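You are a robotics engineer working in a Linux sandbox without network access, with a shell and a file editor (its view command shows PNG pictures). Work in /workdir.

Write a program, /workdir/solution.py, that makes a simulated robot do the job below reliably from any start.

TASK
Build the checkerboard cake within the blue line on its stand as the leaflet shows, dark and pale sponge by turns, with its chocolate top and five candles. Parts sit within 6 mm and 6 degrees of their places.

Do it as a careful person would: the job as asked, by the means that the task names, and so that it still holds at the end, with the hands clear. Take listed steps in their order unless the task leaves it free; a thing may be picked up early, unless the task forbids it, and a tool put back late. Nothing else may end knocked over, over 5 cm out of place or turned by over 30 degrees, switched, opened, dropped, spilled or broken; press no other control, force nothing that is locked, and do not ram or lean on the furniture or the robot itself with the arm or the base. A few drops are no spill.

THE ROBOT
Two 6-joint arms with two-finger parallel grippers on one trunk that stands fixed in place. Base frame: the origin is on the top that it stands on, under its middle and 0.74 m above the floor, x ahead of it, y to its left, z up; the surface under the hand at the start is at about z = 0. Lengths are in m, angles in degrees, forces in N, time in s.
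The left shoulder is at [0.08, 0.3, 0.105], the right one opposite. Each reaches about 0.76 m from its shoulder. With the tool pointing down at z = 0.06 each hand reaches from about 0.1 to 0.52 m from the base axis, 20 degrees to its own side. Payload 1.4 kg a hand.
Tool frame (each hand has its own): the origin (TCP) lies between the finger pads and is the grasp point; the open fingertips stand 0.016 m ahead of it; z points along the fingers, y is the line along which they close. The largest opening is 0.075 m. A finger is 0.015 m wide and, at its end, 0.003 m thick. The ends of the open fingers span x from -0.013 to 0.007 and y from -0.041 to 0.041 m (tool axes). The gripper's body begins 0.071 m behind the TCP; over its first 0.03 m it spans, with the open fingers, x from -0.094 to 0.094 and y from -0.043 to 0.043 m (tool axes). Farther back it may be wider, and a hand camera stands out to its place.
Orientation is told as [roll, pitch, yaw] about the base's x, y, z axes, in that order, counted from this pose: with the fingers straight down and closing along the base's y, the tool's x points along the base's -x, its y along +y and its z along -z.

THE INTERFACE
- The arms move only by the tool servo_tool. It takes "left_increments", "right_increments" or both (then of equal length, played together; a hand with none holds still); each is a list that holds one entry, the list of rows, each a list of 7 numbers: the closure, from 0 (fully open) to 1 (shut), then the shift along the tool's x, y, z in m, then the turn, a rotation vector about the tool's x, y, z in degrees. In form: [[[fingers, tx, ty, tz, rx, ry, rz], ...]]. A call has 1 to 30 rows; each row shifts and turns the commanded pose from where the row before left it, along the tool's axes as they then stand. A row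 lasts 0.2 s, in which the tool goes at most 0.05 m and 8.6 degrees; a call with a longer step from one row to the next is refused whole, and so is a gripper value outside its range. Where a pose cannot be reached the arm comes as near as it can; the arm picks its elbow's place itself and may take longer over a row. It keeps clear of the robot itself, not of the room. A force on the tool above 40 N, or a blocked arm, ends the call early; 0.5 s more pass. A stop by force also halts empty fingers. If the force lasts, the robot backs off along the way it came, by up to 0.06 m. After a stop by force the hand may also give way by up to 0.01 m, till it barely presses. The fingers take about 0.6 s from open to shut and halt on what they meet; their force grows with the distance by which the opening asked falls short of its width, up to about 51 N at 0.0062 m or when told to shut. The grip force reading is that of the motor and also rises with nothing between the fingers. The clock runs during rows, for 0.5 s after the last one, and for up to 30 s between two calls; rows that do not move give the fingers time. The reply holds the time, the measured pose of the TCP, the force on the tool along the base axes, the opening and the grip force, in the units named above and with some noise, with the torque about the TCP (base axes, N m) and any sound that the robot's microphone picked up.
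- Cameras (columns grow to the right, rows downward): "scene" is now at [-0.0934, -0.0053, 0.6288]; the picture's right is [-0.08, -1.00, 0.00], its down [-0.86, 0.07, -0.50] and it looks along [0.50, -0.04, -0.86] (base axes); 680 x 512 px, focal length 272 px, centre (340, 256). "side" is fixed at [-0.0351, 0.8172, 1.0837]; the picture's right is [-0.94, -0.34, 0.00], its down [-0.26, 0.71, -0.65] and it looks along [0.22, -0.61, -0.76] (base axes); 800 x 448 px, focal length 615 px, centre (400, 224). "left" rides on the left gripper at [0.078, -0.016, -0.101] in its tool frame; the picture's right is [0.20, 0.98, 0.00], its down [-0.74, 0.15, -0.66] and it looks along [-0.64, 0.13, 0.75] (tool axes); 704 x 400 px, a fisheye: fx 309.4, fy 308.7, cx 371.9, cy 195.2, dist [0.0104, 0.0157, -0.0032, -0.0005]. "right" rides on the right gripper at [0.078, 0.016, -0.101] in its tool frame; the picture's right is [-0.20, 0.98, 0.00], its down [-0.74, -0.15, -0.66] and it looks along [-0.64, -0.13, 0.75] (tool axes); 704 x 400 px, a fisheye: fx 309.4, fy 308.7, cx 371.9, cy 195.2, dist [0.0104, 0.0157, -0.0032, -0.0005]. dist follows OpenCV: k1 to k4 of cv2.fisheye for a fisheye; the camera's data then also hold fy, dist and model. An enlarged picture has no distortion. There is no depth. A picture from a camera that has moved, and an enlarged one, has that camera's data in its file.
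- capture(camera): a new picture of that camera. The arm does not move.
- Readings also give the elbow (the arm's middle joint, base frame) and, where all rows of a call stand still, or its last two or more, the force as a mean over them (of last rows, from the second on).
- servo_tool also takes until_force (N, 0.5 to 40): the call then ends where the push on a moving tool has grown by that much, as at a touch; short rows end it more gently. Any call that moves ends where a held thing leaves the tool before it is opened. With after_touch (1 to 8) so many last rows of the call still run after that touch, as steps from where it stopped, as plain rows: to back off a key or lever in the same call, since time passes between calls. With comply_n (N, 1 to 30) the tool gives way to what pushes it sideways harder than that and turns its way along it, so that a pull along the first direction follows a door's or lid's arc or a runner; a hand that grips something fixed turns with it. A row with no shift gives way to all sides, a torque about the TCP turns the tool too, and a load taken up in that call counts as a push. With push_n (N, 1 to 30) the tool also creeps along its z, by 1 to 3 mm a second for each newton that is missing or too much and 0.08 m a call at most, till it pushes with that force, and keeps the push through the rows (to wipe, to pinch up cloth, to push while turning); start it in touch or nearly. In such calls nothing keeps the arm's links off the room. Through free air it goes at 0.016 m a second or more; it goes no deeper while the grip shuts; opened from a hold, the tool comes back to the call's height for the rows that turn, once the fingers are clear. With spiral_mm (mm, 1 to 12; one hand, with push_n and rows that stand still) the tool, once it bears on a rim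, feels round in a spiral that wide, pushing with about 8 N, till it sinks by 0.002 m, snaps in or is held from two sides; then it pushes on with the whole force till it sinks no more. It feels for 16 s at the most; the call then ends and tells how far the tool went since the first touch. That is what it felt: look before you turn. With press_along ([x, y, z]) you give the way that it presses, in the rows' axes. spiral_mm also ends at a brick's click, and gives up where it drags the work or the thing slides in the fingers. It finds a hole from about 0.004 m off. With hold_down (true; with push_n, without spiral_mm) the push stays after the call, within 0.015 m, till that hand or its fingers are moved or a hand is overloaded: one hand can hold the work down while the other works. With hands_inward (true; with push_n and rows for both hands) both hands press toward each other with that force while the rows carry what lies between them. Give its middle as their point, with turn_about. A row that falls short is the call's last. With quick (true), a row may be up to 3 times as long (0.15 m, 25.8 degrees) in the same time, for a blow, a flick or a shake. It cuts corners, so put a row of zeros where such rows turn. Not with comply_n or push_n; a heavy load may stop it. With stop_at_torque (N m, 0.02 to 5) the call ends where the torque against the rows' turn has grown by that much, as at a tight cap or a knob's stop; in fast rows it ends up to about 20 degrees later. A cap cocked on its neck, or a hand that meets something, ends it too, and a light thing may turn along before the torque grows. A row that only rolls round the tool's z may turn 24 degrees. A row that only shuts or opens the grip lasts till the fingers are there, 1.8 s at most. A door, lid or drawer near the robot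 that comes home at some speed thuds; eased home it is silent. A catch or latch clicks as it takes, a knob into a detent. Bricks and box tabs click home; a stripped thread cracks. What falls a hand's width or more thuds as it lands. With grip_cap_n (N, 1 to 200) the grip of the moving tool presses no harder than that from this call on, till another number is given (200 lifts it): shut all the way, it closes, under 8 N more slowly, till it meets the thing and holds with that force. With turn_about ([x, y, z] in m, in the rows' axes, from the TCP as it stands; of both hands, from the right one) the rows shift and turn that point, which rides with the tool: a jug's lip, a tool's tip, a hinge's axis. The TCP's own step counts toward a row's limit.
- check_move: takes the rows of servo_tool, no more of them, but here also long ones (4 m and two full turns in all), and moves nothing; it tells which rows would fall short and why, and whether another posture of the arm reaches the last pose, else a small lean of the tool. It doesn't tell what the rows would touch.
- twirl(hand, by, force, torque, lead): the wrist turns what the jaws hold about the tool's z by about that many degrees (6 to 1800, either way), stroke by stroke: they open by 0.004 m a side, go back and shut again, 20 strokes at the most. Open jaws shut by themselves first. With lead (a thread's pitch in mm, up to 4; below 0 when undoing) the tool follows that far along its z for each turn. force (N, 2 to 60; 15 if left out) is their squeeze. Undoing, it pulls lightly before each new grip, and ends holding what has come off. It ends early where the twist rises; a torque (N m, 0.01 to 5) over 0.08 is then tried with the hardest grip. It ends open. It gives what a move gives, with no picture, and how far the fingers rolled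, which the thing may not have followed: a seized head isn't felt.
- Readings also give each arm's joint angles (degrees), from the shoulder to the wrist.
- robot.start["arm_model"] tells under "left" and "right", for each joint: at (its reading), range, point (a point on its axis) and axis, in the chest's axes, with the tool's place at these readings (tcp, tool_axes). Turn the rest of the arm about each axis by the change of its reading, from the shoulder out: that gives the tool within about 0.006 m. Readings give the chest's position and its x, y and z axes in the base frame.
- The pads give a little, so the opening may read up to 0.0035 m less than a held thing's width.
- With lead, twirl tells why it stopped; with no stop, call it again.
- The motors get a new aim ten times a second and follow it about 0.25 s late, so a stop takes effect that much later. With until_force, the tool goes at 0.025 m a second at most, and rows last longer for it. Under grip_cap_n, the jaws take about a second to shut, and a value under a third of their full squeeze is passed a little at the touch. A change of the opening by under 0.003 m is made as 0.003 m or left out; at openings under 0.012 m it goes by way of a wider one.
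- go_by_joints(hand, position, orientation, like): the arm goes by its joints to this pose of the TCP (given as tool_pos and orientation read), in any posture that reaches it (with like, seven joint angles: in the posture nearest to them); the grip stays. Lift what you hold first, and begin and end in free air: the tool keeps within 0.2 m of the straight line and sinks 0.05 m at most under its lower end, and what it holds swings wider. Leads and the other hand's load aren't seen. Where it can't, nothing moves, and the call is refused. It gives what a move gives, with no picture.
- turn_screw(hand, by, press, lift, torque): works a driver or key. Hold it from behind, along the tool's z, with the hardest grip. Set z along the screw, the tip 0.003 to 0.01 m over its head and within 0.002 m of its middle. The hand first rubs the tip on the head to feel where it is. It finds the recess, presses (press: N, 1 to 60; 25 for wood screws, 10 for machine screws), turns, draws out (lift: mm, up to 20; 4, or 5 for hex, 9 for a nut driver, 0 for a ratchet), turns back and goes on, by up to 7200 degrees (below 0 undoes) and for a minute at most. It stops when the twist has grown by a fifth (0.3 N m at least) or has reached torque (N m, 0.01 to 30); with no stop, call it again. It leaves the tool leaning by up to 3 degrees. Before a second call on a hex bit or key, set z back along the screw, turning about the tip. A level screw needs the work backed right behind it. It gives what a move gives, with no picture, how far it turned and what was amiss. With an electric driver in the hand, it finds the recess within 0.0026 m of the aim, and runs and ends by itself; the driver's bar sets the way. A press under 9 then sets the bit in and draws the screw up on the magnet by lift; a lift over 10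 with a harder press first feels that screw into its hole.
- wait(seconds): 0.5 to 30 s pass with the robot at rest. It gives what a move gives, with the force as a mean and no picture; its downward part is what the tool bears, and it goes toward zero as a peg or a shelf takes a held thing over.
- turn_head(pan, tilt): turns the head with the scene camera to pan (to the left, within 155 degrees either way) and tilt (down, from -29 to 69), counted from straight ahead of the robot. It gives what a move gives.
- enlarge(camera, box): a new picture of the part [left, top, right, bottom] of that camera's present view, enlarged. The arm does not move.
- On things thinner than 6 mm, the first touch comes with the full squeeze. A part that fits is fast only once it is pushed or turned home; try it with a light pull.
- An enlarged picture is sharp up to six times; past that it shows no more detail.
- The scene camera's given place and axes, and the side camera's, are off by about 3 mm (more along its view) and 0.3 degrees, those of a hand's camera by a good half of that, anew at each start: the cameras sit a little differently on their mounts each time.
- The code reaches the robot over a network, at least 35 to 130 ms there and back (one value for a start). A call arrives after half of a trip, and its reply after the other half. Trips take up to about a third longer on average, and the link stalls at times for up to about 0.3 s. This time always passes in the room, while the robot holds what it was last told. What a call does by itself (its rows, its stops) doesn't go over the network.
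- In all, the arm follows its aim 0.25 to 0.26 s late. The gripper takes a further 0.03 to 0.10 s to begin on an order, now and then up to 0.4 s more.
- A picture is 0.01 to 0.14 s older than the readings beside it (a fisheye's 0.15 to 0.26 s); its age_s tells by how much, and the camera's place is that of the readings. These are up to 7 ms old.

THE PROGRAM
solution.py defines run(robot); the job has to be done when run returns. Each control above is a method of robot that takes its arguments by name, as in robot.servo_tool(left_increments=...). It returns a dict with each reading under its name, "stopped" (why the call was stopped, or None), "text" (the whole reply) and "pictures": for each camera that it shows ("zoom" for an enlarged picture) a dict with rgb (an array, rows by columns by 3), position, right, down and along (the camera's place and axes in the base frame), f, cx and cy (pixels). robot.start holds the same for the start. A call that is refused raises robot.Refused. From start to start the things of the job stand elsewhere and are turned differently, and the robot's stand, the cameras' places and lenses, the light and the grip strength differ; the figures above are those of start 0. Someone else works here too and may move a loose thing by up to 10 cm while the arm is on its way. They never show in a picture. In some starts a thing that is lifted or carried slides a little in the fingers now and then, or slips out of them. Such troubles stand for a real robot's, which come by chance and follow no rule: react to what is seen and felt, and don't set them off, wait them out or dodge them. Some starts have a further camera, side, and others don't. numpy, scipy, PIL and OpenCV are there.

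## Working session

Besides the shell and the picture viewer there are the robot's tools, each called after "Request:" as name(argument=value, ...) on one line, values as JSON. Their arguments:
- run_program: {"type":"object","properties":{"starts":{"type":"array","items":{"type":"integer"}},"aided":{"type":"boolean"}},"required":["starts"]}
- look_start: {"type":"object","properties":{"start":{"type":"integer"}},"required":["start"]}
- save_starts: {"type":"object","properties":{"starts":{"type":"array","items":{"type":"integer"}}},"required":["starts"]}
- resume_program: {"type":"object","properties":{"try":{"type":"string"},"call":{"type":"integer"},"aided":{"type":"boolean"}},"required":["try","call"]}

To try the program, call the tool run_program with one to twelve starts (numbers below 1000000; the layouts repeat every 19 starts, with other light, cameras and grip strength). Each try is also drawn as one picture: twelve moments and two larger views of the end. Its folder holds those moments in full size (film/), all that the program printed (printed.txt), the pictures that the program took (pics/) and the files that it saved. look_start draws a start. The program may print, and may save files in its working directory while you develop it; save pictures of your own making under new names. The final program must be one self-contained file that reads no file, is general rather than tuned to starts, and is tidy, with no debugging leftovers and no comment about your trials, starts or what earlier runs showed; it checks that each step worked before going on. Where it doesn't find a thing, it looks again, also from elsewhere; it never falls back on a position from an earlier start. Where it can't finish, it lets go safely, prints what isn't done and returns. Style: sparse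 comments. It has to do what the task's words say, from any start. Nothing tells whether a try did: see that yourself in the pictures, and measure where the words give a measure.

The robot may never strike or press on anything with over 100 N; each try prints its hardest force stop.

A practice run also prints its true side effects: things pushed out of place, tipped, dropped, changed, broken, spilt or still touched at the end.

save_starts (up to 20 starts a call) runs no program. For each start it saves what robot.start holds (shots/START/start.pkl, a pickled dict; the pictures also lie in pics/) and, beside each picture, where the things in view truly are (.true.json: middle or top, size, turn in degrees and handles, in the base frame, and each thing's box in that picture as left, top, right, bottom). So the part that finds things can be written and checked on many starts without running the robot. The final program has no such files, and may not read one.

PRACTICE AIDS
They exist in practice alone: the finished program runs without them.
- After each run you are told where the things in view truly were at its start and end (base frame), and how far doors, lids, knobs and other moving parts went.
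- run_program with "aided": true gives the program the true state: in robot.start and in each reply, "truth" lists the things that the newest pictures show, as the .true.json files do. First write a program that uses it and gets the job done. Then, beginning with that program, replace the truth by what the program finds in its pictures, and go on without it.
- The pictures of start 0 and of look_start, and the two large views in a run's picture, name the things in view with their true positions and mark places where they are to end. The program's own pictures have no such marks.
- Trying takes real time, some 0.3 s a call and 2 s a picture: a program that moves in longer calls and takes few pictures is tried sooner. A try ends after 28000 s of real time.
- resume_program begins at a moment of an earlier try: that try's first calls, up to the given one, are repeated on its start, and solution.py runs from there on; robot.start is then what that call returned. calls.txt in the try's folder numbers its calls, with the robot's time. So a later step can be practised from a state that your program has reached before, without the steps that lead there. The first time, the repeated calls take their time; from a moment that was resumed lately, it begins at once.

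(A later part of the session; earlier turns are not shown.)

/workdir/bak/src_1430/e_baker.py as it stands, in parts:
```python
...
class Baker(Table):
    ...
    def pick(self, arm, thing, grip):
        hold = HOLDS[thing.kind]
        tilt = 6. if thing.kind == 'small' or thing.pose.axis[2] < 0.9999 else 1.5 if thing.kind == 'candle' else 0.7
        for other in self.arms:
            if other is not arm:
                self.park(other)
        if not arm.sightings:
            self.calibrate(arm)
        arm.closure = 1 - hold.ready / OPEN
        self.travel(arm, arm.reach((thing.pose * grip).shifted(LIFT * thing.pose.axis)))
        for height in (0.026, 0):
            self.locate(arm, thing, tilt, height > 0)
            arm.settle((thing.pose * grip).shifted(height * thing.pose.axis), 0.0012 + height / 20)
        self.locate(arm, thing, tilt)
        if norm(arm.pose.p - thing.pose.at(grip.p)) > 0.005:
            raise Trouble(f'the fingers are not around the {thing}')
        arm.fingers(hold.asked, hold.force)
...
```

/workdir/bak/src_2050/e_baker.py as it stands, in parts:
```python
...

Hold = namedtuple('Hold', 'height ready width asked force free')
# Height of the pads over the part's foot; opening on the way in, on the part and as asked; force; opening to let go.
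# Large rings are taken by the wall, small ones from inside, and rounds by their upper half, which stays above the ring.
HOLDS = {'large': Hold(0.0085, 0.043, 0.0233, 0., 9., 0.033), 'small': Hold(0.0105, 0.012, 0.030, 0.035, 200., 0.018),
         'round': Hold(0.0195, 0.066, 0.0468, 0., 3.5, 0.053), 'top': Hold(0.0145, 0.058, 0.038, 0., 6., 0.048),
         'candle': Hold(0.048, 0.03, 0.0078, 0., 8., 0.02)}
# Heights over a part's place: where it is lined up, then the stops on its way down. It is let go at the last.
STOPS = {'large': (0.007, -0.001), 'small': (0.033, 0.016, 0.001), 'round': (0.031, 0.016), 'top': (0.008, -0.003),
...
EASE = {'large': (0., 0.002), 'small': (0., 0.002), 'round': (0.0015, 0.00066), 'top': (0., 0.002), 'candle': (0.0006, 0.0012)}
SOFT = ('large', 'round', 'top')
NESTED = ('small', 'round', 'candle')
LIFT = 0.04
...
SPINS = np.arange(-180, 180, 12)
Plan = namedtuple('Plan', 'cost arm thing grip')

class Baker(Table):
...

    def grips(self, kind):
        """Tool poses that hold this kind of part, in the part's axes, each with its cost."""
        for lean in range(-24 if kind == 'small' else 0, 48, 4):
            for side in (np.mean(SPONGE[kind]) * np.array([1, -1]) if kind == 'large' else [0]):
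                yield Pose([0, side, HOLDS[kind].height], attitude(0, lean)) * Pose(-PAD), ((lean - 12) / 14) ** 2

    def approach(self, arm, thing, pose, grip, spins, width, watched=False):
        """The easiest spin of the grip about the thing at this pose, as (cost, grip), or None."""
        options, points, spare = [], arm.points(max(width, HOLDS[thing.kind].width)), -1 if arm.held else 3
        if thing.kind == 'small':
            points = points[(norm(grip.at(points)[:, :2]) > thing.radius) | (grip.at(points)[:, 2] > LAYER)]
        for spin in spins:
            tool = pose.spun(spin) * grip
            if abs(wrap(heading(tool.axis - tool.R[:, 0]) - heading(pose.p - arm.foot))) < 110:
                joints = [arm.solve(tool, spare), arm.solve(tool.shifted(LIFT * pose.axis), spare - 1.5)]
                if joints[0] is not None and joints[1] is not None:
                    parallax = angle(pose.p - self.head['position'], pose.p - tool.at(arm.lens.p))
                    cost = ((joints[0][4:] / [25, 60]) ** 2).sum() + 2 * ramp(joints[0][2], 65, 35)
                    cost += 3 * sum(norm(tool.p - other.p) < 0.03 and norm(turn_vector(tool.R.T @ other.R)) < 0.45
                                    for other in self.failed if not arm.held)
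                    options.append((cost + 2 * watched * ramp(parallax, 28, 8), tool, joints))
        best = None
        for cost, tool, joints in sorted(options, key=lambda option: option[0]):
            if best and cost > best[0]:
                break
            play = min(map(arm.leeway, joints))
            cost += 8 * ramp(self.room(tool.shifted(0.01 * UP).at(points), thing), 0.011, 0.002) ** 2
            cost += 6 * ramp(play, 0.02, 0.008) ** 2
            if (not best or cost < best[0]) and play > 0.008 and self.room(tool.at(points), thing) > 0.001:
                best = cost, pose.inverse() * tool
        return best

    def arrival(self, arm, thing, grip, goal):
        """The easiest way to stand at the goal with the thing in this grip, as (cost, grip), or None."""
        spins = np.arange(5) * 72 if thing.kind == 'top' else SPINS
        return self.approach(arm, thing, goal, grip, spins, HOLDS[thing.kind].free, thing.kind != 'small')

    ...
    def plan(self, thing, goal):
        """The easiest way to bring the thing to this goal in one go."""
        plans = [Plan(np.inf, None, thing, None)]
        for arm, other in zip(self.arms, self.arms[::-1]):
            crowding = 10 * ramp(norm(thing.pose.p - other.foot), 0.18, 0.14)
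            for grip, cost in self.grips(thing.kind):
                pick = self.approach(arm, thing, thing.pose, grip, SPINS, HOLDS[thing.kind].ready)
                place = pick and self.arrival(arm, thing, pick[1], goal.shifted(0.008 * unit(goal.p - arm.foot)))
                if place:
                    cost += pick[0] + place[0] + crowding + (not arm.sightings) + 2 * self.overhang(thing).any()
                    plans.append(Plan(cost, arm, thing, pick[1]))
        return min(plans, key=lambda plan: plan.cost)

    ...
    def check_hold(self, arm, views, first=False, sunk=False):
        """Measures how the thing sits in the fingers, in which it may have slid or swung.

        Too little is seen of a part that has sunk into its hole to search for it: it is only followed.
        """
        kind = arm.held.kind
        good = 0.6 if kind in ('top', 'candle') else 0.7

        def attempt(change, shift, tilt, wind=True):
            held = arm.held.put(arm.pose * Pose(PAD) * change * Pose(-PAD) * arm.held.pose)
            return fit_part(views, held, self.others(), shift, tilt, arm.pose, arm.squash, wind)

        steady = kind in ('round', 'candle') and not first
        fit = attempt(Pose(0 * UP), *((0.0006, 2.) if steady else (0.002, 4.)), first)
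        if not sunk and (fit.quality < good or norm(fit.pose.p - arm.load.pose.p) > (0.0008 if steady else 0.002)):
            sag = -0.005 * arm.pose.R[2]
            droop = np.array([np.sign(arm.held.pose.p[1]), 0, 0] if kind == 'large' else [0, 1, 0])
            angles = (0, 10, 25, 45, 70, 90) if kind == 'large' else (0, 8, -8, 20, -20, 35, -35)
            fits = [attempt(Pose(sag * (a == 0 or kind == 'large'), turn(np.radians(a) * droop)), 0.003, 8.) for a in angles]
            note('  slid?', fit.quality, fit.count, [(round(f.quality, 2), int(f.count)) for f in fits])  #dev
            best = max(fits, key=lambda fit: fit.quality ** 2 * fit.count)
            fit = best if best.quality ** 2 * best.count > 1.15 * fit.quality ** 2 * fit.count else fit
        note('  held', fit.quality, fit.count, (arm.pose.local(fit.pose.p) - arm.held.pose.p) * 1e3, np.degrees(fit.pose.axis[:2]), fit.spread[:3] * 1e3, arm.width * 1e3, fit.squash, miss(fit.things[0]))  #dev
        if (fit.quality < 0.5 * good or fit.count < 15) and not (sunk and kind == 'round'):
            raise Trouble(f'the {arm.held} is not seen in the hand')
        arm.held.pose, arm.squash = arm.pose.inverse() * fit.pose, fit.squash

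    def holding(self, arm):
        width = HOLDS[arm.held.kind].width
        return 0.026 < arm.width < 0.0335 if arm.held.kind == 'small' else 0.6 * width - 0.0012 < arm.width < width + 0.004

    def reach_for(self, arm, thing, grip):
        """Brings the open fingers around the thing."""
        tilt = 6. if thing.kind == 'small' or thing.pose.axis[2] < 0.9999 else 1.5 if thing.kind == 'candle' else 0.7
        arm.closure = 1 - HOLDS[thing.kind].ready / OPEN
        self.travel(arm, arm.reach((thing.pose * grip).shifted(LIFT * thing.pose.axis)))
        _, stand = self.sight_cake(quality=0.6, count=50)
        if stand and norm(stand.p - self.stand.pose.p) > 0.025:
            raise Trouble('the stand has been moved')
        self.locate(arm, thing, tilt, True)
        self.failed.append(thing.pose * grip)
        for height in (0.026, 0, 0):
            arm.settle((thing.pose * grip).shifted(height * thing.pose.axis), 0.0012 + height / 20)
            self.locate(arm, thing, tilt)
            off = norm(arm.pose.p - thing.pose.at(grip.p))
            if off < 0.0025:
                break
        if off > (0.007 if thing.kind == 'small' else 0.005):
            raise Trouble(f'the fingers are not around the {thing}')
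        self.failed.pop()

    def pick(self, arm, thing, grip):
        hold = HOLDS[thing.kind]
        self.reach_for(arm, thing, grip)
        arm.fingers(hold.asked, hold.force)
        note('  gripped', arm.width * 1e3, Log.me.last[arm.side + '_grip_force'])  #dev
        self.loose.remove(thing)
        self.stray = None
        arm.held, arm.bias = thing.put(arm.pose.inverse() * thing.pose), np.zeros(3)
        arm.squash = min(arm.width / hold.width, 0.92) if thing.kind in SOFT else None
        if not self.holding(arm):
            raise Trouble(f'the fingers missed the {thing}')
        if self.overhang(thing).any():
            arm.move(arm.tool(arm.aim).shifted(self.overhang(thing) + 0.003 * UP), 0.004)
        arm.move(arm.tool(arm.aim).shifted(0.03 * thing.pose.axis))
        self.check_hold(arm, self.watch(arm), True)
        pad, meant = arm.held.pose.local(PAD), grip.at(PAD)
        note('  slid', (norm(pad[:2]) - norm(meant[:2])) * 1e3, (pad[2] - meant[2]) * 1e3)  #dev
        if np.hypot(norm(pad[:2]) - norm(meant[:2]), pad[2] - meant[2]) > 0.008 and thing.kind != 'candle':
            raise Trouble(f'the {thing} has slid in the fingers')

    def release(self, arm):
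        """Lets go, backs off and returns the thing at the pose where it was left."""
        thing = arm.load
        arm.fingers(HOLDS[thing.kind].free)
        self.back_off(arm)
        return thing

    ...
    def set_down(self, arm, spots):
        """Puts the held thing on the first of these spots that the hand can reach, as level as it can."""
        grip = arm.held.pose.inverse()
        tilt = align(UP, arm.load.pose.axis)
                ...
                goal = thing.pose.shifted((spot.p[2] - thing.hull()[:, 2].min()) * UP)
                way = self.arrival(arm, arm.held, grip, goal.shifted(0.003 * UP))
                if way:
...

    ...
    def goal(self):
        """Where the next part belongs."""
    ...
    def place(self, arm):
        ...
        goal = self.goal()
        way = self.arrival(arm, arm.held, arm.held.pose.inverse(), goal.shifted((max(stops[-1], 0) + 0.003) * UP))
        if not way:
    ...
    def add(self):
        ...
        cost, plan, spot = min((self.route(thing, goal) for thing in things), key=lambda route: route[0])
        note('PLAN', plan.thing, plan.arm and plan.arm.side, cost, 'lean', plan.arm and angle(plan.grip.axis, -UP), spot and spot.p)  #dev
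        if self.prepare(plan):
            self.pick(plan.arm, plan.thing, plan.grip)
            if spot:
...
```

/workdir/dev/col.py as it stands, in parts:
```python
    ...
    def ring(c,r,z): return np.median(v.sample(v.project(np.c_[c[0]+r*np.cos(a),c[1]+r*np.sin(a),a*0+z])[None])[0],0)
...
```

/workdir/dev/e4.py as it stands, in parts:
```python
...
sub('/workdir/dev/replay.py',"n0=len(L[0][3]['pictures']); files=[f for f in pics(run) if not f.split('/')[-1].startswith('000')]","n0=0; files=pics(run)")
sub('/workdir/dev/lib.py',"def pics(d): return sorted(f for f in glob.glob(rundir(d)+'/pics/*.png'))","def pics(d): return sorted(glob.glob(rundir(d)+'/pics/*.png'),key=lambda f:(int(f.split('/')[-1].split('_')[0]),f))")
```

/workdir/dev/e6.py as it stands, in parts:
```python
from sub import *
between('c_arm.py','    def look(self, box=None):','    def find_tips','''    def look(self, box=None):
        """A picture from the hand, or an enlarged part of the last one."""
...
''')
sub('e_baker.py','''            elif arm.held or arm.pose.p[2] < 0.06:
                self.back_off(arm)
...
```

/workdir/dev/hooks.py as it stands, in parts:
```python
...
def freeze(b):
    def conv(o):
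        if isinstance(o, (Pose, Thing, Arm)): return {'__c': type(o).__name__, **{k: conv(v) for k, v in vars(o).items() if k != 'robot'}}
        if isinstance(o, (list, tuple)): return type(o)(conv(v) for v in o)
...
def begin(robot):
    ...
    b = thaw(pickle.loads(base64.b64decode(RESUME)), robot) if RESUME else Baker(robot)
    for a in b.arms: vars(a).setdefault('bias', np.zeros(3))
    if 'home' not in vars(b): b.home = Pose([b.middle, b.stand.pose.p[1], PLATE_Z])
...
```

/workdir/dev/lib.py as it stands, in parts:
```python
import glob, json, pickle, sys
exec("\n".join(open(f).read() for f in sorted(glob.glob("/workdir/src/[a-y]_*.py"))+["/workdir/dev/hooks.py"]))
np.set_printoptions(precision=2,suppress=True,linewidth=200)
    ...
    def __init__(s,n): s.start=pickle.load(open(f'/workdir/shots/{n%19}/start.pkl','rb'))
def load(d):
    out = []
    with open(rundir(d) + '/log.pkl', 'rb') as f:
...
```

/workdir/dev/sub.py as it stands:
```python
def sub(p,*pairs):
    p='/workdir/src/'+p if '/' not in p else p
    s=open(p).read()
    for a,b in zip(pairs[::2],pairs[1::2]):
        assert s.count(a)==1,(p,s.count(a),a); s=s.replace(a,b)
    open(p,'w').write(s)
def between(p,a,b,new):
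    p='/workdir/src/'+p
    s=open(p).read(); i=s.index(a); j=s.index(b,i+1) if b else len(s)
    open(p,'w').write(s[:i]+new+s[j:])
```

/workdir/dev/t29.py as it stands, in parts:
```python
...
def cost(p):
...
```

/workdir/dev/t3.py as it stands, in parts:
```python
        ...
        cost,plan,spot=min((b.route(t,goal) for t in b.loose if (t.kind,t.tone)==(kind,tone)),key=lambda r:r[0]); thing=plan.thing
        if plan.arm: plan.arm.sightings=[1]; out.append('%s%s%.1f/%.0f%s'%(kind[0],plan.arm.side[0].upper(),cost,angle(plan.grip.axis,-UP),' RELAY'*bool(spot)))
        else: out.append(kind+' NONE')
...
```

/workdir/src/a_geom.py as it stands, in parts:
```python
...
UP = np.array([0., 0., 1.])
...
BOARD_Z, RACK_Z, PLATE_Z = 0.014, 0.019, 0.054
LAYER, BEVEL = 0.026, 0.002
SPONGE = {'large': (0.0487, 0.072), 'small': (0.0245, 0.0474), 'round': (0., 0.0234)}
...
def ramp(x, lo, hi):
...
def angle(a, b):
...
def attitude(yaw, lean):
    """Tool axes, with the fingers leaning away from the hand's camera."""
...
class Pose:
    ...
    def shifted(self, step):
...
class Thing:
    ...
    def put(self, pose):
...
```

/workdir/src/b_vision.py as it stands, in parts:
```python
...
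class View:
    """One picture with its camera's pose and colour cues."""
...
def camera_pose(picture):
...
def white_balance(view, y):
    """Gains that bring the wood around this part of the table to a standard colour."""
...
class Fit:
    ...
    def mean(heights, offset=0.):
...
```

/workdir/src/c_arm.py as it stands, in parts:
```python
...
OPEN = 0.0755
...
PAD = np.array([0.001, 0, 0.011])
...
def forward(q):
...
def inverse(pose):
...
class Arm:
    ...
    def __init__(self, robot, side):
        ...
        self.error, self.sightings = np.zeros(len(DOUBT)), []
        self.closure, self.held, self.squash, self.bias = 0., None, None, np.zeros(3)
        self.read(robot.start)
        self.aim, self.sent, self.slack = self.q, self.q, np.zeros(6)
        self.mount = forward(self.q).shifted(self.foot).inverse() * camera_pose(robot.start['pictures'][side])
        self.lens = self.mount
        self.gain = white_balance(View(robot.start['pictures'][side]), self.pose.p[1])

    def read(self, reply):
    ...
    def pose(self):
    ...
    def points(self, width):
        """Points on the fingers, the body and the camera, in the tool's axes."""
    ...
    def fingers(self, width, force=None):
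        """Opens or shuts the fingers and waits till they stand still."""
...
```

```bash
cd /workdir; cat src/b_vision.py
```

```text
# ---------------------------------------------------------------- vision

COARSE = (0.008, 0.005, 0.003, 0.0015, 0.001)
FINE = (0.003, 0.002, 0.001, 0.0007, 0.0005)


class View:
    """One picture with its camera's pose and colour cues."""

    def __init__(self, picture, gain=np.ones(3), pose=None):
        self.rgb, self.gain = np.asarray(picture['rgb']), gain
        self.pose = pose or camera_pose(picture)
        self.eye = self.pose.p
        self.f = np.array([picture['f'], picture.get('fy', picture['f'])])
        self.centre = np.array([picture['cx'], picture['cy']]) - 0.5
        self.dist = picture['dist'] if picture.get('model') == 'fisheye' else None
        self.image = cv2.GaussianBlur(self.rgb.astype(np.float32), (0, 0), 0.7)
        self.free = np.zeros(self.rgb.shape[:2], np.uint8)
        self.free[3:-3, 3:-3] = 1
        if self.dist is not None:
            rows, cols = np.indices(self.free.shape)
            self.free[np.hypot(cols - self.centre[0], rows - self.centre[1]) > 1.11 * self.f[0]] = 0
        self.cues = None
        self.number = Log.me.pic if Log.me else 0  #dev

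    def project(self, points):
        q = self.pose.local(points)
        if self.dist is None:
            return q[..., :2] / np.maximum(q[..., 2:], 1e-3) * self.f + self.centre
        r = np.maximum(norm(q[..., :2]), 1e-9)
        a = np.arctan2(r, q[..., 2])
        return q[..., :2] * (a * np.polyval([*self.dist[::-1], 1], a * a) / r)[..., None] * self.f + self.centre

    def rays(self, uv):
        m = (np.asarray(uv, float) - self.centre) / self.f
        r = np.maximum(norm(m), 1e-9)
        a = np.arctan(r) if self.dist is None else r
        for _ in range(0 if self.dist is None else 8):
            a = r / np.polyval([*self.dist[::-1], 1], a * a)
        return np.concatenate([m * (np.sin(a) / r)[..., None], np.cos(a)[..., None]], -1) @ self.pose.R.T

    def cover(self, blocks, margin=0.002):
        """Marks what lies behind these convex blocks as unseen."""
        for block in blocks:
            if self.pose.local(block)[:, 2].min() > 0.01:
                hull = cv2.convexHull(np.int32(np.clip(self.project(block), -9000, 9000)))
                cv2.fillConvexPoly(self.free, hull, 0)
                width = 2 * margin * self.f[0] / norm(block.mean(0) - self.eye)
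                cv2.polylines(self.free, [hull], True, 0, int(np.clip(width, 1, 60)))

    def seen(self, uv):
        return sample(self.free, uv, cv2.INTER_NEAREST) > 0

    def cue(self, name):
        if self.cues is None:
            image = cv2.GaussianBlur(self.image, (0, 0), 0.7) * np.float32(self.gain)
            L, A, B = cv2.split(cv2.cvtColor(np.clip(image / 255, 0, 1), cv2.COLOR_RGB2Lab))
            r, g, b = cv2.split(np.log(image + 6))
            self.cues = {'dark': ramp(r - g - 0.55 * (g - b), 0.09, 0.18) * ramp(L, 50, 42) * ramp(g - b, -0.02, 0.08),
                         'pale': ramp(2 * g - r - b, 0.18, 0.32) * ramp(L, 6, 16),
                         'pink': ramp(A - 1.2 * B, 6, 12) * ramp(A, 12, 17),
                         'blue': ramp(b - r, -0.05, 0.2),
                         'knob': r + b - 2 * g,
                         'stripe': b - r,
                         'line': np.float32(2.5) * (b - r),
                         'glaze': np.float32(-1.2) * g,
                         'shade': np.float32(-1.6) * g}
        return self.cues[name]


def camera_pose(picture):
    u, _, vt = np.linalg.svd(np.array([picture['right'], picture['down'], picture['along']], float).T)
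    return Pose(picture['position'], u @ vt)


def sample(image, uv, how=cv2.INTER_LINEAR):
    flat = np.float32(uv).reshape(-1, 2)
    padded = np.zeros((len(flat) // 512 + 1, 512, 2), np.float32)
    padded.reshape(-1, 2)[:len(flat)] = flat
    values = cv2.remap(image, padded, None, how, borderMode=cv2.BORDER_REPLICATE)
    return values.reshape(-1, *image.shape[2:])[:len(flat)].reshape(np.shape(uv)[:-1] + image.shape[2:])


def ground_points(x, y, z):
    X, Y = np.meshgrid(x, y, indexing='ij')
    return np.stack([X, Y, np.full(X.shape, z)], -1)


def white_balance(view, y):
    """Gains that bring the wood around this part of the table to a standard colour."""
    uv = view.project(ground_points(np.arange(0.22, 0.52, 0.004), np.arange(y - 0.3, y + 0.3, 0.004), BOARD_Z))
    c = sample(view.image, uv)[view.seen(uv)] + 1
    red, yellow = np.log(c[:, 0] / c[:, 1]), np.log(c[:, 1] / c[:, 2])
    wood = c[(c[:, 1] > 120) & (c[:, 0] < 245) & (yellow > 0.18) & (yellow < 0.47) & (red > 0) & (red < 0.4)]
    if len(wood) < 100:
        return view.gain
    gain = np.array([190, 160, 118]) / np.median(wood, 0)
    return gain / gain[1]


def spokes(count):
    a = np.linspace(0, 2 * np.pi, count, endpoint=False)
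    return np.c_[np.cos(a), np.sin(a), 0 * a]


def contour(profile, eye, count):
    """Points, tangents and outward directions where a turned (r, z) profile is seen against what lies behind."""
    u = spokes(count)
    profile = np.array(profile, float)
    faces = unit((np.roll(profile, -1, 0) - profile)[:, ::-1] * [1, -1])
    found = []
    for (r, z), before, after in zip(profile, np.roll(faces, 1, 0), faces):
        P = r * u + z * UP
        m, n = before[0] * u + before[1] * UP, after[0] * u + after[1] * UP
        edge = (((eye - P) * m).sum(1) * ((eye - P) * n).sum(1) < 0) & (r > 0)
        found.append(np.stack([P, np.cross(UP, u), m + n], 1)[edge])
    return np.concatenate(found)


def circle(centre, r, count):
    u = spokes(count)
    return np.stack([centre + r * u, np.cross(UP, u), u], 1)


def flanks(r, heights, eye):
    d = max(norm(eye[:2]), 1.01 * r)
    a = np.arctan2(eye[1], eye[0]) + np.array([1, -1]) * np.arccos(r / d)
    return np.array([[r * u + z * UP, UP, u] for u in np.c_[np.cos(a), np.sin(a), [0, 0]] for z in heights])


def winding(points):
    """Where points on a candle lie in the period of its two spiral stripes, which begins with the blue."""
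    return (points[..., 2] / STRIPE - np.arctan2(points[..., 1], points[..., 0]) / np.pi) % 1


def candle_edges(eye, low):
    """The borders of the blue on a candle, from this height on."""
    a = np.arctan2(eye[1], eye[0]) + np.radians(np.arange(-56, 57, 14))
    u = np.c_[np.cos(a), np.sin(a), 0 * a]
    stripes = np.concatenate([
        np.stack([CANDLE_R * u + np.outer(STRIPE * (k + edge + a / np.pi), UP),
                  CANDLE_R * np.cross(UP, u) + STRIPE / np.pi * UP, side * UP + 0 * u], 1)
        for k in range(-2, 7) for edge, side in ((0, -1), (BLUE_SHARE, 1))])
    rim = np.concatenate([flanks(CANDLE_R, np.arange(0.001, CANDLE_L - 0.002, 0.001), eye), contour(
        [(0, 0), (CANDLE_R, 0), (CANDLE_R, CANDLE_L - 0.0015), (0.0022, CANDLE_L), (0, CANDLE_L)], eye, 48)])
    stripes = stripes[abs(stripes[:, 0, 2] - CANDLE_L / 2 + 0.001) < CANDLE_L / 2 - 0.002]
    edges = np.concatenate([stripes, rim[abs(winding(rim[:, 0]) - BLUE_SHARE / 2) < BLUE_SHARE / 2 - 0.07]])
    return edges[edges[:, 0, 2] >= low]


def outline(thing, eye, held):
    """The thing's edges in its own axes, as (colour cue, edges). The hand shades the top of a round that it holds."""
    if thing.kind == 'stand':
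        return [('line', circle(0 * UP, LINE_R, 150))]
    if thing.kind == 'top':
        knob = contour([(0, DISC_H), (KNOB_R, DISC_H), (KNOB_R, KNOB_H), (0, KNOB_H)], eye, 48)
        disc = contour([(0, 0.0013), (DISC_R, 0.0013), (DISC_R, DISC_H), (0, DISC_H)], eye, 90)
        return [('glaze', disc), ('shade', np.concatenate([circle(h, HOLE_R, 20) for h in HOLES])),
                ('knob', np.concatenate([knob, flanks(KNOB_R, np.linspace(0.008, 0.02, 6), eye)]))]
    if thing.kind == 'hole':
        return [('shade', circle(HOLE_DEPTH * UP, HOLE_R, 48))]
    if thing.kind == 'candle':
        return [('stripe', candle_edges(eye, 0 if held else SOCKET))]
    r, R = SPONGE[thing.kind]
    b, h = BEVEL, LAYER
    inner = [(r + b, h), (r, h - b), (r, b), (r + b, 0)] if r else [(0, h), (0, 0)]
    edges = contour([(R - b, 0), (R, b), (R, h - b), (R - b, h)] + inner, eye, 96)
    edges = [(thing.tone, np.concatenate([edges, flanks(R, np.linspace(0.005, h - 0.005, 5), eye)]))]
    if held and not r:
        crease = circle(h * UP, R - b, 72)
        edges.append(('shade', crease[crease[:, 2, :2] @ unit(eye[:2]) > 0.55]))
    return edges


def find_edges(view, cue, uv, out, reach, scale):
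    """Offset along `out` of the best edge near each point, and how clear it is."""
    width = np.clip(0.0026 * np.median(scale), 2.5, 12) if cue == 'line' else 2.5
    k = int(round(2 * width))
    t = np.arange(-np.ceil(reach.max() + width + 2), np.ceil(reach.max() + width + 2) + 0.1, 0.5)
    path = uv[:, None] + out[:, None] * t[:, None]
    member = gaussian_filter1d(sample(view.cue(cue), path), 1.5, axis=1)
    inside, outside = np.roll(member, k, 1), np.roll(member, -k, 1)
    if cue == 'line':
        member = gaussian_filter1d(member, 0.3 * k, axis=1)
        clear = np.clip(member - np.maximum(inside, outside), 0, 1)
        peak = member - (inside + outside) / 2
        score = clear
    else:
        clear = np.clip(inside - outside, 0, 1)
        peak = norm(gaussian_filter1d(sample(view.image, path), 1.4, axis=1, order=1))
        score = np.sqrt(peak) * (0.02 + clear)
    score = score * (abs(t) <= reach[:, None]) * np.exp(-0.5 * (t / reach[:, None]) ** 2) * view.seen(path)
    n, i = np.arange(len(uv)), np.clip(score.argmax(1), 1, len(t) - 2)
    for _ in range(3):
        i = np.clip(i + (peak[n, i + 1] > peak[n, i]) * 1 - (peak[n, i - 1] > peak[n, i]), 1, len(t) - 2)
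    a, b, c = peak[n, i - 1], peak[n, i], peak[n, i + 1]
    return t[i] + 0.25 * np.clip((a - c) / np.minimum(a - 2 * b + c, -1e-9), -2, 2), ramp(clear[n, i], 0.08, 0.4)


def backed(eye, points, things, tone):
    """Whether the first thing that is seen in the direction of each point has this tone."""
    depths = [np.full(len(points), 1e9)] + [thing.entry(eye, points) for thing in things]
    return np.array([False] + [thing.tone == tone for thing in things])[np.argmin(depths, 0)]


def match(view, things, others, reach, held=False):
    """Visible edge points of the things, each with the picture's edge that belongs to it."""
    rows, scene = [], [*things, *others]
    for thing in things:
        for cue, edges in outline(thing, thing.pose.local(view.eye), held):
            P, along, away = thing.pose.at(edges[:, 0]), edges[:, 1] @ thing.pose.R.T, edges[:, 2] @ thing.pose.R.T
            uv = view.project(P)
            shown = view.seen(uv) & (view.pose.local(P)[:, 2] > 0.02)
            for other in scene:
                shown &= other.entry(view.eye, P) >= 1
            if cue in ('dark', 'pale', 'glaze'):
                step = unit(np.cross(along, P - view.eye))
                step *= 0.0015 * np.sign((step * away).sum(1, keepdims=True))
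                shown &= ~backed(view.eye, P + step, scene, thing.tone)
                shown &= ~backed(view.eye, P - step, [other for other in scene if other is not thing], thing.tone)
            if not shown.any():
                continue
            P, along, away, uv = P[shown], along[shown], away[shown], uv[shown]
            out = unit(view.project(P + 1e-4 * along) - uv)[:, ::-1] * [1, -1]
            out *= np.sign(((view.project(P + 1e-4 * away) - uv) * out).sum(1, keepdims=True))
            scale = view.f[0] / norm(P - view.eye)
            offset, clear = find_edges(view, cue, uv, out, np.maximum(reach * scale, 1.5), scale)
            rows.append(np.c_[P, uv + out * offset[:, None], out, clear, scale])
    return np.concatenate(rows) if rows else np.zeros((0, 9))


def squashed(jaws, share):
    """The map that shrinks a soft thing to this share of its size along the line on which the jaws close."""
    return jaws * Pose(0 * UP, np.diag([1, share, 1])) * jaws.inverse()


class Fit:
    """Moves things as one body till their edges lie on those of the pictures.

    `shift` (m) and `tilt` (degrees) say how far the first thing may be from where it was thought to be.
    A soft thing that is held in `jaws` looks squashed to about the share `squash`, which is fitted too.
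    """

    def __init__(self, views, things, others=(), shift=0.01, tilt=5., reaches=COARSE, jaws=None, squash=None):
        keep_fit(self, views, things, others, shift, tilt, reaches, jaws, squash)  #dev
        start = things[0].pose
        spin = {'top': 10., 'candle': 80 * np.min(shift) / STRIPE}.get(things[0].kind, 0.01)
        sigma = np.r_[shift * np.ones(3), np.radians([tilt, tilt, spin]), 12 * np.max(shift)]
        x = np.zeros(7)
        self.things, self.squash, self.quality, self.count, self.spread = things, squash, 0., 0, np.ones(7)

        def motion(x, shown=True):
            moved = start * Pose(x[:3], turn(x[3:6])) * start.inverse()
            return squashed(jaws, squash + x[6]) * moved if squash and shown else moved

        def misses(x):
            uv = np.concatenate([view.project(motion(x).at(P)) for view, P in zip(views, points)])
            return ((uv - data[:, 3:5]) * data[:, 5:7]).sum(1)

        for reach in reaches:
            moved = [thing.put(motion(x) * thing.pose) for thing in things]
            found = [match(view, moved, others, reach, bool(jaws)) for view in views]
            data, points = np.concatenate(found), [motion(x).local(rows[:, :3]) for rows in found]
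            if len(data) < 12:
                return
            noise = np.maximum(0.5, 0.25 * reach * data[:, 8])
            for _ in range(5):
                e = misses(x)
                J = np.array([misses(x + 1e-6 * step) - e for step in np.eye(7)]).T / 1e-6
                w = data[:, 7] / (1 + (e / noise) ** 2) / (2 * noise) ** 2
                information = J.T @ (J * w[:, None]) + np.diag(sigma ** -2.)
                x = x - np.linalg.solve(information, J.T @ (w * e) + x / sigma ** 2)
        self.things, self.squash = [thing.put(motion(x, False) * thing.pose) for thing in things], squash and squash + x[6]
        good = data[:, 7] * (abs(misses(x)) < np.maximum(1., 0.0005 * data[:, 8]))
        self.quality, self.count = good.mean(), good.sum()
        self.spread = np.sqrt(np.diag(np.linalg.inv(information)))

    @property
    def pose(self):
        return self.things[0].pose


def candidates(view, kind, tone, centre, span, foot, most=4):
    """Places on a level where the picture shows something like this thing, the best first."""
    cue, R, low, high = {'stand': ('blue', LINE_R, 0, 0), 'top': ('pink', KNOB_R, DISC_H, KNOB_H)}.get(kind) or (
        tone, SPONGE[kind][1], 0, LAYER)
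    z, cell, step, band = foot + (low + high) / 2, 0.0015, 0.003, 0.005
    corner = centre[:2] - span - R - 0.05
    size = 2 * (span + R + 0.05)
    uv = view.project(ground_points(*(c + np.arange(0, size, cell) for c in corner), z))
    seen = np.float32(view.seen(uv))
    member = sample(view.cue(cue), uv) * seen
    C = ground_points(*(c + np.arange(-span, span, step) for c in centre[:2]), z)[..., :2]
    shear = (C - view.eye[:2]) / max(view.eye[2] - z, 0.02) * (high - low) / 2
    if kind == 'stand':
        member = cv2.GaussianBlur(cv2.dilate(member, np.ones((4, 4))), (0, 0), 1)
    total, shown = 0, 0
    for u in spokes(24)[:, :2]:
        rim = C + R * u + shear * np.sign(shear @ u)[..., None] - corner
        inner, outer = (((rim + k * band * u) / cell)[..., ::-1] for k in ((0, 2.5) if kind == 'stand' else (-1, 1)))
        both = sample(seen, inner) * sample(seen, outer)
        total, shown = total + both * (sample(member, inner) - sample(member, outer)), shown + both
    score = gaussian_filter1d(gaussian_filter1d(total / np.maximum(shown, 12), 1, axis=0), 1, axis=1)
    peaks = np.argwhere((score == maximum_filter(score, 9)) & (score > 0.25))
    return sorted(((score[i, j], np.r_[C[i, j], foot]) for i, j in peaks), key=lambda c: -c[0])[:most]


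def top_turn(view, pose):
    """The pose turned so that its rosettes lie on the bright spots."""
    options = [pose * Pose(0 * UP, turn(UP * np.radians(a))) for a in range(-36, 36, 3)]
    dots = np.concatenate([h + 0.008 * spokes(8) - 0.005 * UP for h in HOLES])
    uvs = [view.project(option.at(dots)) for option in options]
    return options[int(np.argmax([(sample(view.image[..., 1], uv) * view.seen(uv)).sum() for uv in uvs]))]


def detect(view, kind, tone, centre, span, feet, others=(), most=4, tilt=4.):
    """All things of this kind within `span` of `centre` that stand on one of these levels, the clearest first."""
    found = []
    for _, p in sorted((c for z in feet for c in candidates(view, kind, tone, centre, span, z, most)),
                       key=lambda c: -c[0])[:most + len(feet) - 1]:
        pose = top_turn(view, Pose(p)) if kind == 'top' else Pose(p)
        fit = Fit([view], [Thing(kind, tone, pose)], others, 0.015, max(tilt, 10. * (kind == 'small')),
                  (0.012, 0.008, 0.005, 0.003, 0.002, 0.0015, 0.001))
        if fit.quality > 0.5 and fit.count > 30:
            found.append(fit)
    found.sort(key=lambda fit: -fit.quality)
    return [a for i, a in enumerate(found) if all(norm(a.pose.p - b.pose.p) > 0.03 for b in found[:i])]


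def wound(view, pose, free):
    """The candle's pose, spun till its stripes lie on those of the picture and, if its foot is free, slid to that."""
    eye = pose.local(view.eye)
    a, z = np.meshgrid(np.arctan2(eye[1], eye[0]) + np.linspace(-0.9, 0.9, 9), np.arange(-0.012, CANDLE_L - 0.003, 0.0003))
    P = np.stack([CANDLE_R * np.cos(a), CANDLE_R * np.sin(a), z], -1)
    uv = view.project(pose.at(P))
    blue = (sample(view.cue('blue'), uv) - 0.5) * view.seen(uv)
    phase = np.angle((blue * (z > (0.004 if free else SOCKET)) * np.exp(2j * np.pi * winding(P))).sum()) / (2 * np.pi)
    gain = (blue * (abs(wrap(winding(P) - phase, 1)) < BLUE_SHARE / 2 - 0.05) * (z < 0.012)).sum(1)
    foot = z[np.cumsum(gain).argmin(), 0] * free
    return (pose * Pose(foot * UP)).spun(180 * (foot / STRIPE - phase + BLUE_SHARE / 2))


def fit_part(views, thing, others, shift, tilt, jaws=None, squash=None, wind=True):
    if thing.kind != 'candle':
        return Fit(views, [thing], others, shift, tilt, COARSE, jaws, squash)
    pose = wound(views[-1], thing.pose, bool(jaws)) if wind else thing.pose
    return Fit(views, [thing.put(pose)], others, shift, tilt, FINE, jaws)


def upright_candles(view, centre, span, foot):
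    """Upright candles whose feet are at this height, as (score, thing), the clearest first."""
    C = ground_points(*(c + np.arange(-span, span, 0.0015) for c in centre[:2]), foot)
    across = unit(np.cross(UP, C - view.eye))
    blue = cv2.GaussianBlur(view.cue('blue'), (0, 0), 1)

    def mean(heights, offset=0.):
        uv = view.project((C + offset * across)[..., None, :] + np.outer(heights, UP))
        return (sample(blue, uv) * view.seen(uv)).mean(-1)

    body = np.linspace(SOCKET, CANDLE_L, 24)
    beyond = np.r_[np.linspace(-0.006, 0.006, 4), CANDLE_L + np.linspace(0.007, 0.019, 4)]
    score = mean(body, 0.0015) + mean(body, -0.0015) - mean(body, 0.008) - mean(body, -0.008) - mean(beyond)
    score = np.minimum(score, 3 * np.minimum(mean(body[:12]), mean(body[12:])))
    peaks = np.argwhere((score == maximum_filter(score, 25)) & (score > 0.45))
    return sorted(((score[i, j], Thing('candle', None, Pose(C[i, j]))) for i, j in peaks), key=lambda c: -c[0])


def colour_share(view, thing, others):
    """How much of the sponge's upper face has its colour in the picture."""
    r, R = SPONGE[thing.kind]
    P = thing.pose.at(np.concatenate([rho * spokes(40) + LAYER * UP for rho in np.linspace(r + 0.005, R - 0.005, 4)]))
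    uv = view.project(P)
    shown = view.seen(uv) & np.all([other.entry(view.eye, P) >= 1 for other in (thing, *others)], 0)
    return 1 - ((sample(view.cue(thing.tone), uv) < 0.3) & shown).sum() / max(shown.sum(), 1)


def blue_share(view, candle):
    """How much of the candle's middle line is blue in the picture."""
    uv = view.project(candle.pose.at(np.outer(np.linspace(SOCKET, CANDLE_L, 40), UP)))
    return sample(view.cue('blue'), uv).mean()


def levelled(pose, eye, z):
    """The pose made level and slid along the line of sight to this height."""
    ray = pose.p - eye
    return Pose(pose.p + ray * (z - pose.p[2]) / ray[2], align(pose.axis, UP) @ pose.R)
```

```bash
cd /workdir/dev; cat > /tmp/ed1.py <<'EOF'
from sub import *
sub('c_arm.py',
"""        self.closure, self.held, self.squash, self.bias = 0., None, None, np.zeros(3)
""","""        self.closure, self.hold, self.held, self.squash, self.bias = 0., None, None, None, np.zeros(3)
""",
"""        self.mount = forward(self.q).shifted(self.foot).inverse() * camera_pose(robot.start['pictures'][side])
        self.lens = self.mount
        self.gain = white_balance(View(robot.start['pictures'][side]), self.pose.p[1])
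""","""        self.read(robot.wait(seconds=1.))
        view = View(robot.capture(camera=side)['pictures'][side])
        self.mount = self.lens = self.pose.inverse() * view.pose
        self.gain = white_balance(view, self.pose.p[1])
""")
sub('e_baker.py',
"""Hold = namedtuple('Hold', 'height ready width asked force free')
# Height of the pads over the part's foot; opening on the way in, on the part and as asked; force; opening to let go.
# Large rings are taken by the wall, small ones from inside, and rounds by their upper half, which stays above the ring.
HOLDS = {'large': Hold(0.0085, 0.043, 0.0233, 0., 9., 0.033), 'small': Hold(0.0105, 0.012, 0.030, 0.035, 200., 0.018),
         'round': Hold(0.0195, 0.066, 0.0468, 0., 3.5, 0.053), 'top': Hold(0.0145, 0.058, 0.038, 0., 6., 0.048),
         'candle': Hold(0.048, 0.03, 0.0078, 0., 8., 0.02)}
""","""# Where the pads lie (from the axis, over the foot); opening on the way in, on the part, as asked and to let go; force.
Hold = namedtuple('Hold', 'side height ready width asked free force')
HOLDS = {'large': Hold(0.06035, 0.0085, 0.043, 0.0233, 0., 0.033, 9.),  # by the wall
         'small': Hold(0., 0.0105, 0.012, 0.030, 0.035, 0.018, 200.),  # from inside, with the fingers' backs
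         'round': Hold(0., 0.0195, 0.066, 0.0468, 0., 0.053, 2.5),  # by the upper half, which stays above the ring
         'top': Hold(0., 0.0145, 0.058, 0.038, 0., 0.048, 6.),
         'candle': Hold(0., 0.048, 0.03, 0.0078, 0., 0.02, 8.)}
# A small ring that is only moved about on the board can also be taken by its wall.
WALL = Hold(0.036, 0.012, 0.043, 0.0235, 0., 0.033, 7.)
""",
"""SOFT = ('large', 'round', 'top')
""","",
"""'cost arm thing grip')""","""'cost arm thing hold grip')""",
"""    def grips(self, kind):
        \"\"\"Tool poses that hold this kind of part, in the part's axes, each with its cost.\"\"\"
        for lean in range(-24 if kind == 'small' else 0, 48, 4):
            for side in (np.mean(SPONGE[kind]) * np.array([1, -1]) if kind == 'large' else [0]):
                yield Pose([0, side, HOLDS[kind].height], attitude(0, lean)) * Pose(-PAD), ((lean - 12) / 14) ** 2
""","""    def grips(self, kind, goal):
        \"\"\"Ways to hold this kind of part, as (hold, tool pose in the part's axes, cost).\"\"\"
        for hold in [HOLDS[kind]] + [WALL] * (kind == 'small' and bool(goal.p[2] < PLATE_Z - LAYER)):
            for side in {hold.side, -hold.side}:
                for lean in range(0, 48, 4):
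                    yield hold, Pose([0, side, hold.height], attitude(0, lean)) * Pose(-PAD), ((lean - 12) / 14) ** 2
""",
"""arm.points(max(width, HOLDS[thing.kind].width)), -1""","""arm.points(width), -1""",
"""6 * ramp(play, 0.02, 0.008) ** 2""","""8 * ramp(play, 0.03, 0.008) ** 2""",
"""    def arrival(self, arm, thing, grip, goal):""","""    def arrival(self, arm, thing, hold, grip, goal):""",
"""spins, HOLDS[thing.kind].free, thing.kind != 'small')""","""spins, max(hold.free, hold.width), thing.kind != 'small')""",
"""Plan(np.inf, None, thing, None)]""","""Plan(np.inf, None, thing, None, None)]""",
"""            for grip, cost in self.grips(thing.kind):
                pick = self.approach(arm, thing, thing.pose, grip, SPINS, HOLDS[thing.kind].ready)
                place = pick and self.arrival(arm, thing, pick[1], goal""","""            for hold, grip, cost in self.grips(thing.kind, goal):
                pick = self.approach(arm, thing, thing.pose, grip, SPINS, max(hold.ready, hold.width))
                place = pick and self.arrival(arm, thing, hold, pick[1], goal""",
"""Plan(cost, arm, thing, pick[1])""","""Plan(cost, arm, thing, hold, pick[1])""",
"""            droop = np.array([np.sign(arm.held.pose.p[1]), 0, 0] if kind == 'large' else [0, 1, 0])
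            angles = (0, 10, 25, 45, 70, 90) if kind == 'large' else (0, 8, -8, 20, -20, 35, -35)
            fits = [attempt(Pose(sag * (a == 0 or kind == 'large'), turn""","""            droop = np.array([np.sign(arm.held.pose.p[1]), 0, 0] if by_wall else [0, 1, 0])
            angles = (0, 10, 25, 45, 70, 90) if by_wall else (0, 8, -8, 20, -20, 35, -35)
            fits = [attempt(Pose(sag * (a == 0 or by_wall), turn""",
"""        kind = arm.held.kind
        good = 0.6""","""        kind, by_wall = arm.held.kind, arm.hold.side > 0
        good = 0.6""",
"""        width = HOLDS[arm.held.kind].width
        return 0.026 < arm.width < 0.0335 if arm.held.kind == 'small' else 0.6 * width - 0.0012 < arm.width < width + 0.004
""","""        width = arm.hold.width
        return abs(arm.width - width) < 0.0037 if arm.hold.asked else 0.6 * width - 0.0012 < arm.width < width + 0.004
""",
"""    def reach_for(self, arm, thing, grip):""","""    def reach_for(self, arm, thing, hold, grip):""",
"""1 - HOLDS[thing.kind].ready / OPEN""","""1 - hold.ready / OPEN""",
"""(0.007 if thing.kind == 'small' else 0.005)""","""(0.007 if hold.asked else 0.005)""",
"""    def pick(self, arm, thing, grip):
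        hold = HOLDS[thing.kind]
        self.reach_for(arm, thing, grip)
""","""    def pick(self, arm, thing, hold, grip):
        self.reach_for(arm, thing, hold, grip)
        if thing.kind == 'round':
            # Jaws that come from far are too fast at the touch, and dent it.
            arm.fingers(hold.width + 0.008, 200.)
""",
"""        arm.held, arm.bias = thing.put(arm.pose.inverse() * thing.pose), np.zeros(3)
        arm.squash = min(arm.width / hold.width, 0.92) if thing.kind in SOFT else None
""","""        arm.hold, arm.held, arm.bias = hold, thing.put(arm.pose.inverse() * thing.pose), np.zeros(3)
        arm.squash = None if hold.asked or thing.kind == 'candle' else min(arm.width / hold.width, 0.92)
""",
"""arm.fingers(HOLDS[thing.kind].free)""","""arm.fingers(arm.hold.free)""",
"""self.arrival(arm, arm.held, grip, goal.shifted(0.003 * UP))""","""self.arrival(arm, arm.held, arm.hold, grip, goal.shifted(0.003 * UP))""",
"""self.arrival(arm, arm.held, arm.held.pose.inverse(), goal""","""self.arrival(arm, arm.held, arm.hold, arm.held.pose.inverse(), goal""",
"""self.pick(plan.arm, plan.thing, plan.grip)""","""self.pick(plan.arm, plan.thing, plan.hold, plan.grip)""",
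"""'lean', plan.arm and angle(plan.grip.axis, -UP), spot""","""'lean', plan.arm and angle(plan.grip.axis, -UP), 'wall' * (plan.hold == WALL), spot""",
)
sub('/workdir/dev/lib.py', """'rb'))
def load(d)""", """'rb'))
    def wait(s,**k): return s.start
    def capture(s,**k): return s.start
def load(d)""")
sub('/workdir/dev/t3.py', "' RELAY'*bool(spot))", "' RELAY'*bool(spot)+'w'*(plan.hold==WALL))")
sub('/workdir/dev/hooks.py', "vars(a).setdefault('bias', np.zeros(3))", "vars(a).setdefault('bias', np.zeros(3)); vars(a).setdefault('hold', None)",
 "        if isinstance(o, (Pose, Thing, Arm)): return", "        if isinstance(o, Hold): return None\n        if isinstance(o, (Pose, Thing, Arm)): return")
EOF
PYTHONPATH=/workdir/dev python3 /tmp/ed1.py; (python3 t3.py 1 12 4 &  python3 t3.py 13 10 7; wait)
```

```text
13 lL1.8/20 sR1.0/12 rR0.1/16 lL1.2/24 sR4.0/4 RELAYw sR0.1/16 rR0.4/20 lL1.6/28 sR0.4/20 rR0.9/24 tR1.1/24 cR3.3/36 cR3.2/36 cR1.4/28 cR1.3/28 cR0.9/24 12s
1 lL2.1/24 sR1.0/12 rR0.2/16 lL1.6/24 sR4.8/0 RELAYw sR0.1/16 rR0.4/20 lL2.0/28 sR0.3/20 rR0.8/20 tR1.2/24 cR3.2/36 cR3.2/36 cR1.4/28 cR1.4/28 cR0.9/24 13s
10 lL2.1/24 sR1.0/12 rR0.2/16 lL1.6/24 sR3.6/8 RELAYw sR0.1/16 rR0.4/20 lL2.0/28 sR0.3/20 rR0.8/20 tR1.2/24 cR3.2/36 cR3.2/36 cR1.4/28 cR1.4/28 cR0.9/24 11s
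12 lL2.1/24 sR1.2/12 rR0.2/16 lL1.6/24 sR3.7/8 RELAYw sR0.1/16 rR1.0/20 lL2.0/28 sR0.3/20 rR0.8/20 tR1.2/24 cR3.3/36 cR3.2/36 cR1.4/28 cR1.4/28 cR0.9/24 12s
7 lR2.2/24 sR0.0/12 rR0.1/12 lR2.9/32 sR4.5/12 rR0.2/16 lL4.1/12 RELAY lR0.1/16 sR0.3/16 rR0.4/20 tR0.5/20 cR2.4/32 cR2.3/32 cR1.5/28 cR1.5/28 cR1.2/24 13s
4 lL2.1/24 sR1.0/12 rR0.2/16 lL1.6/24 sR3.6/8 RELAYw sR0.1/16 rR0.4/20 lL2.0/28 sR0.3/20 rR0.8/20 tR1.2/24 cR3.2/36 cR3.2/36 cR1.4/28 cR1.4/28 cR0.9/24 12s
```

```bash
cd /workdir; python3 build.py x_full
```

```text
x_full 1626 lines
```

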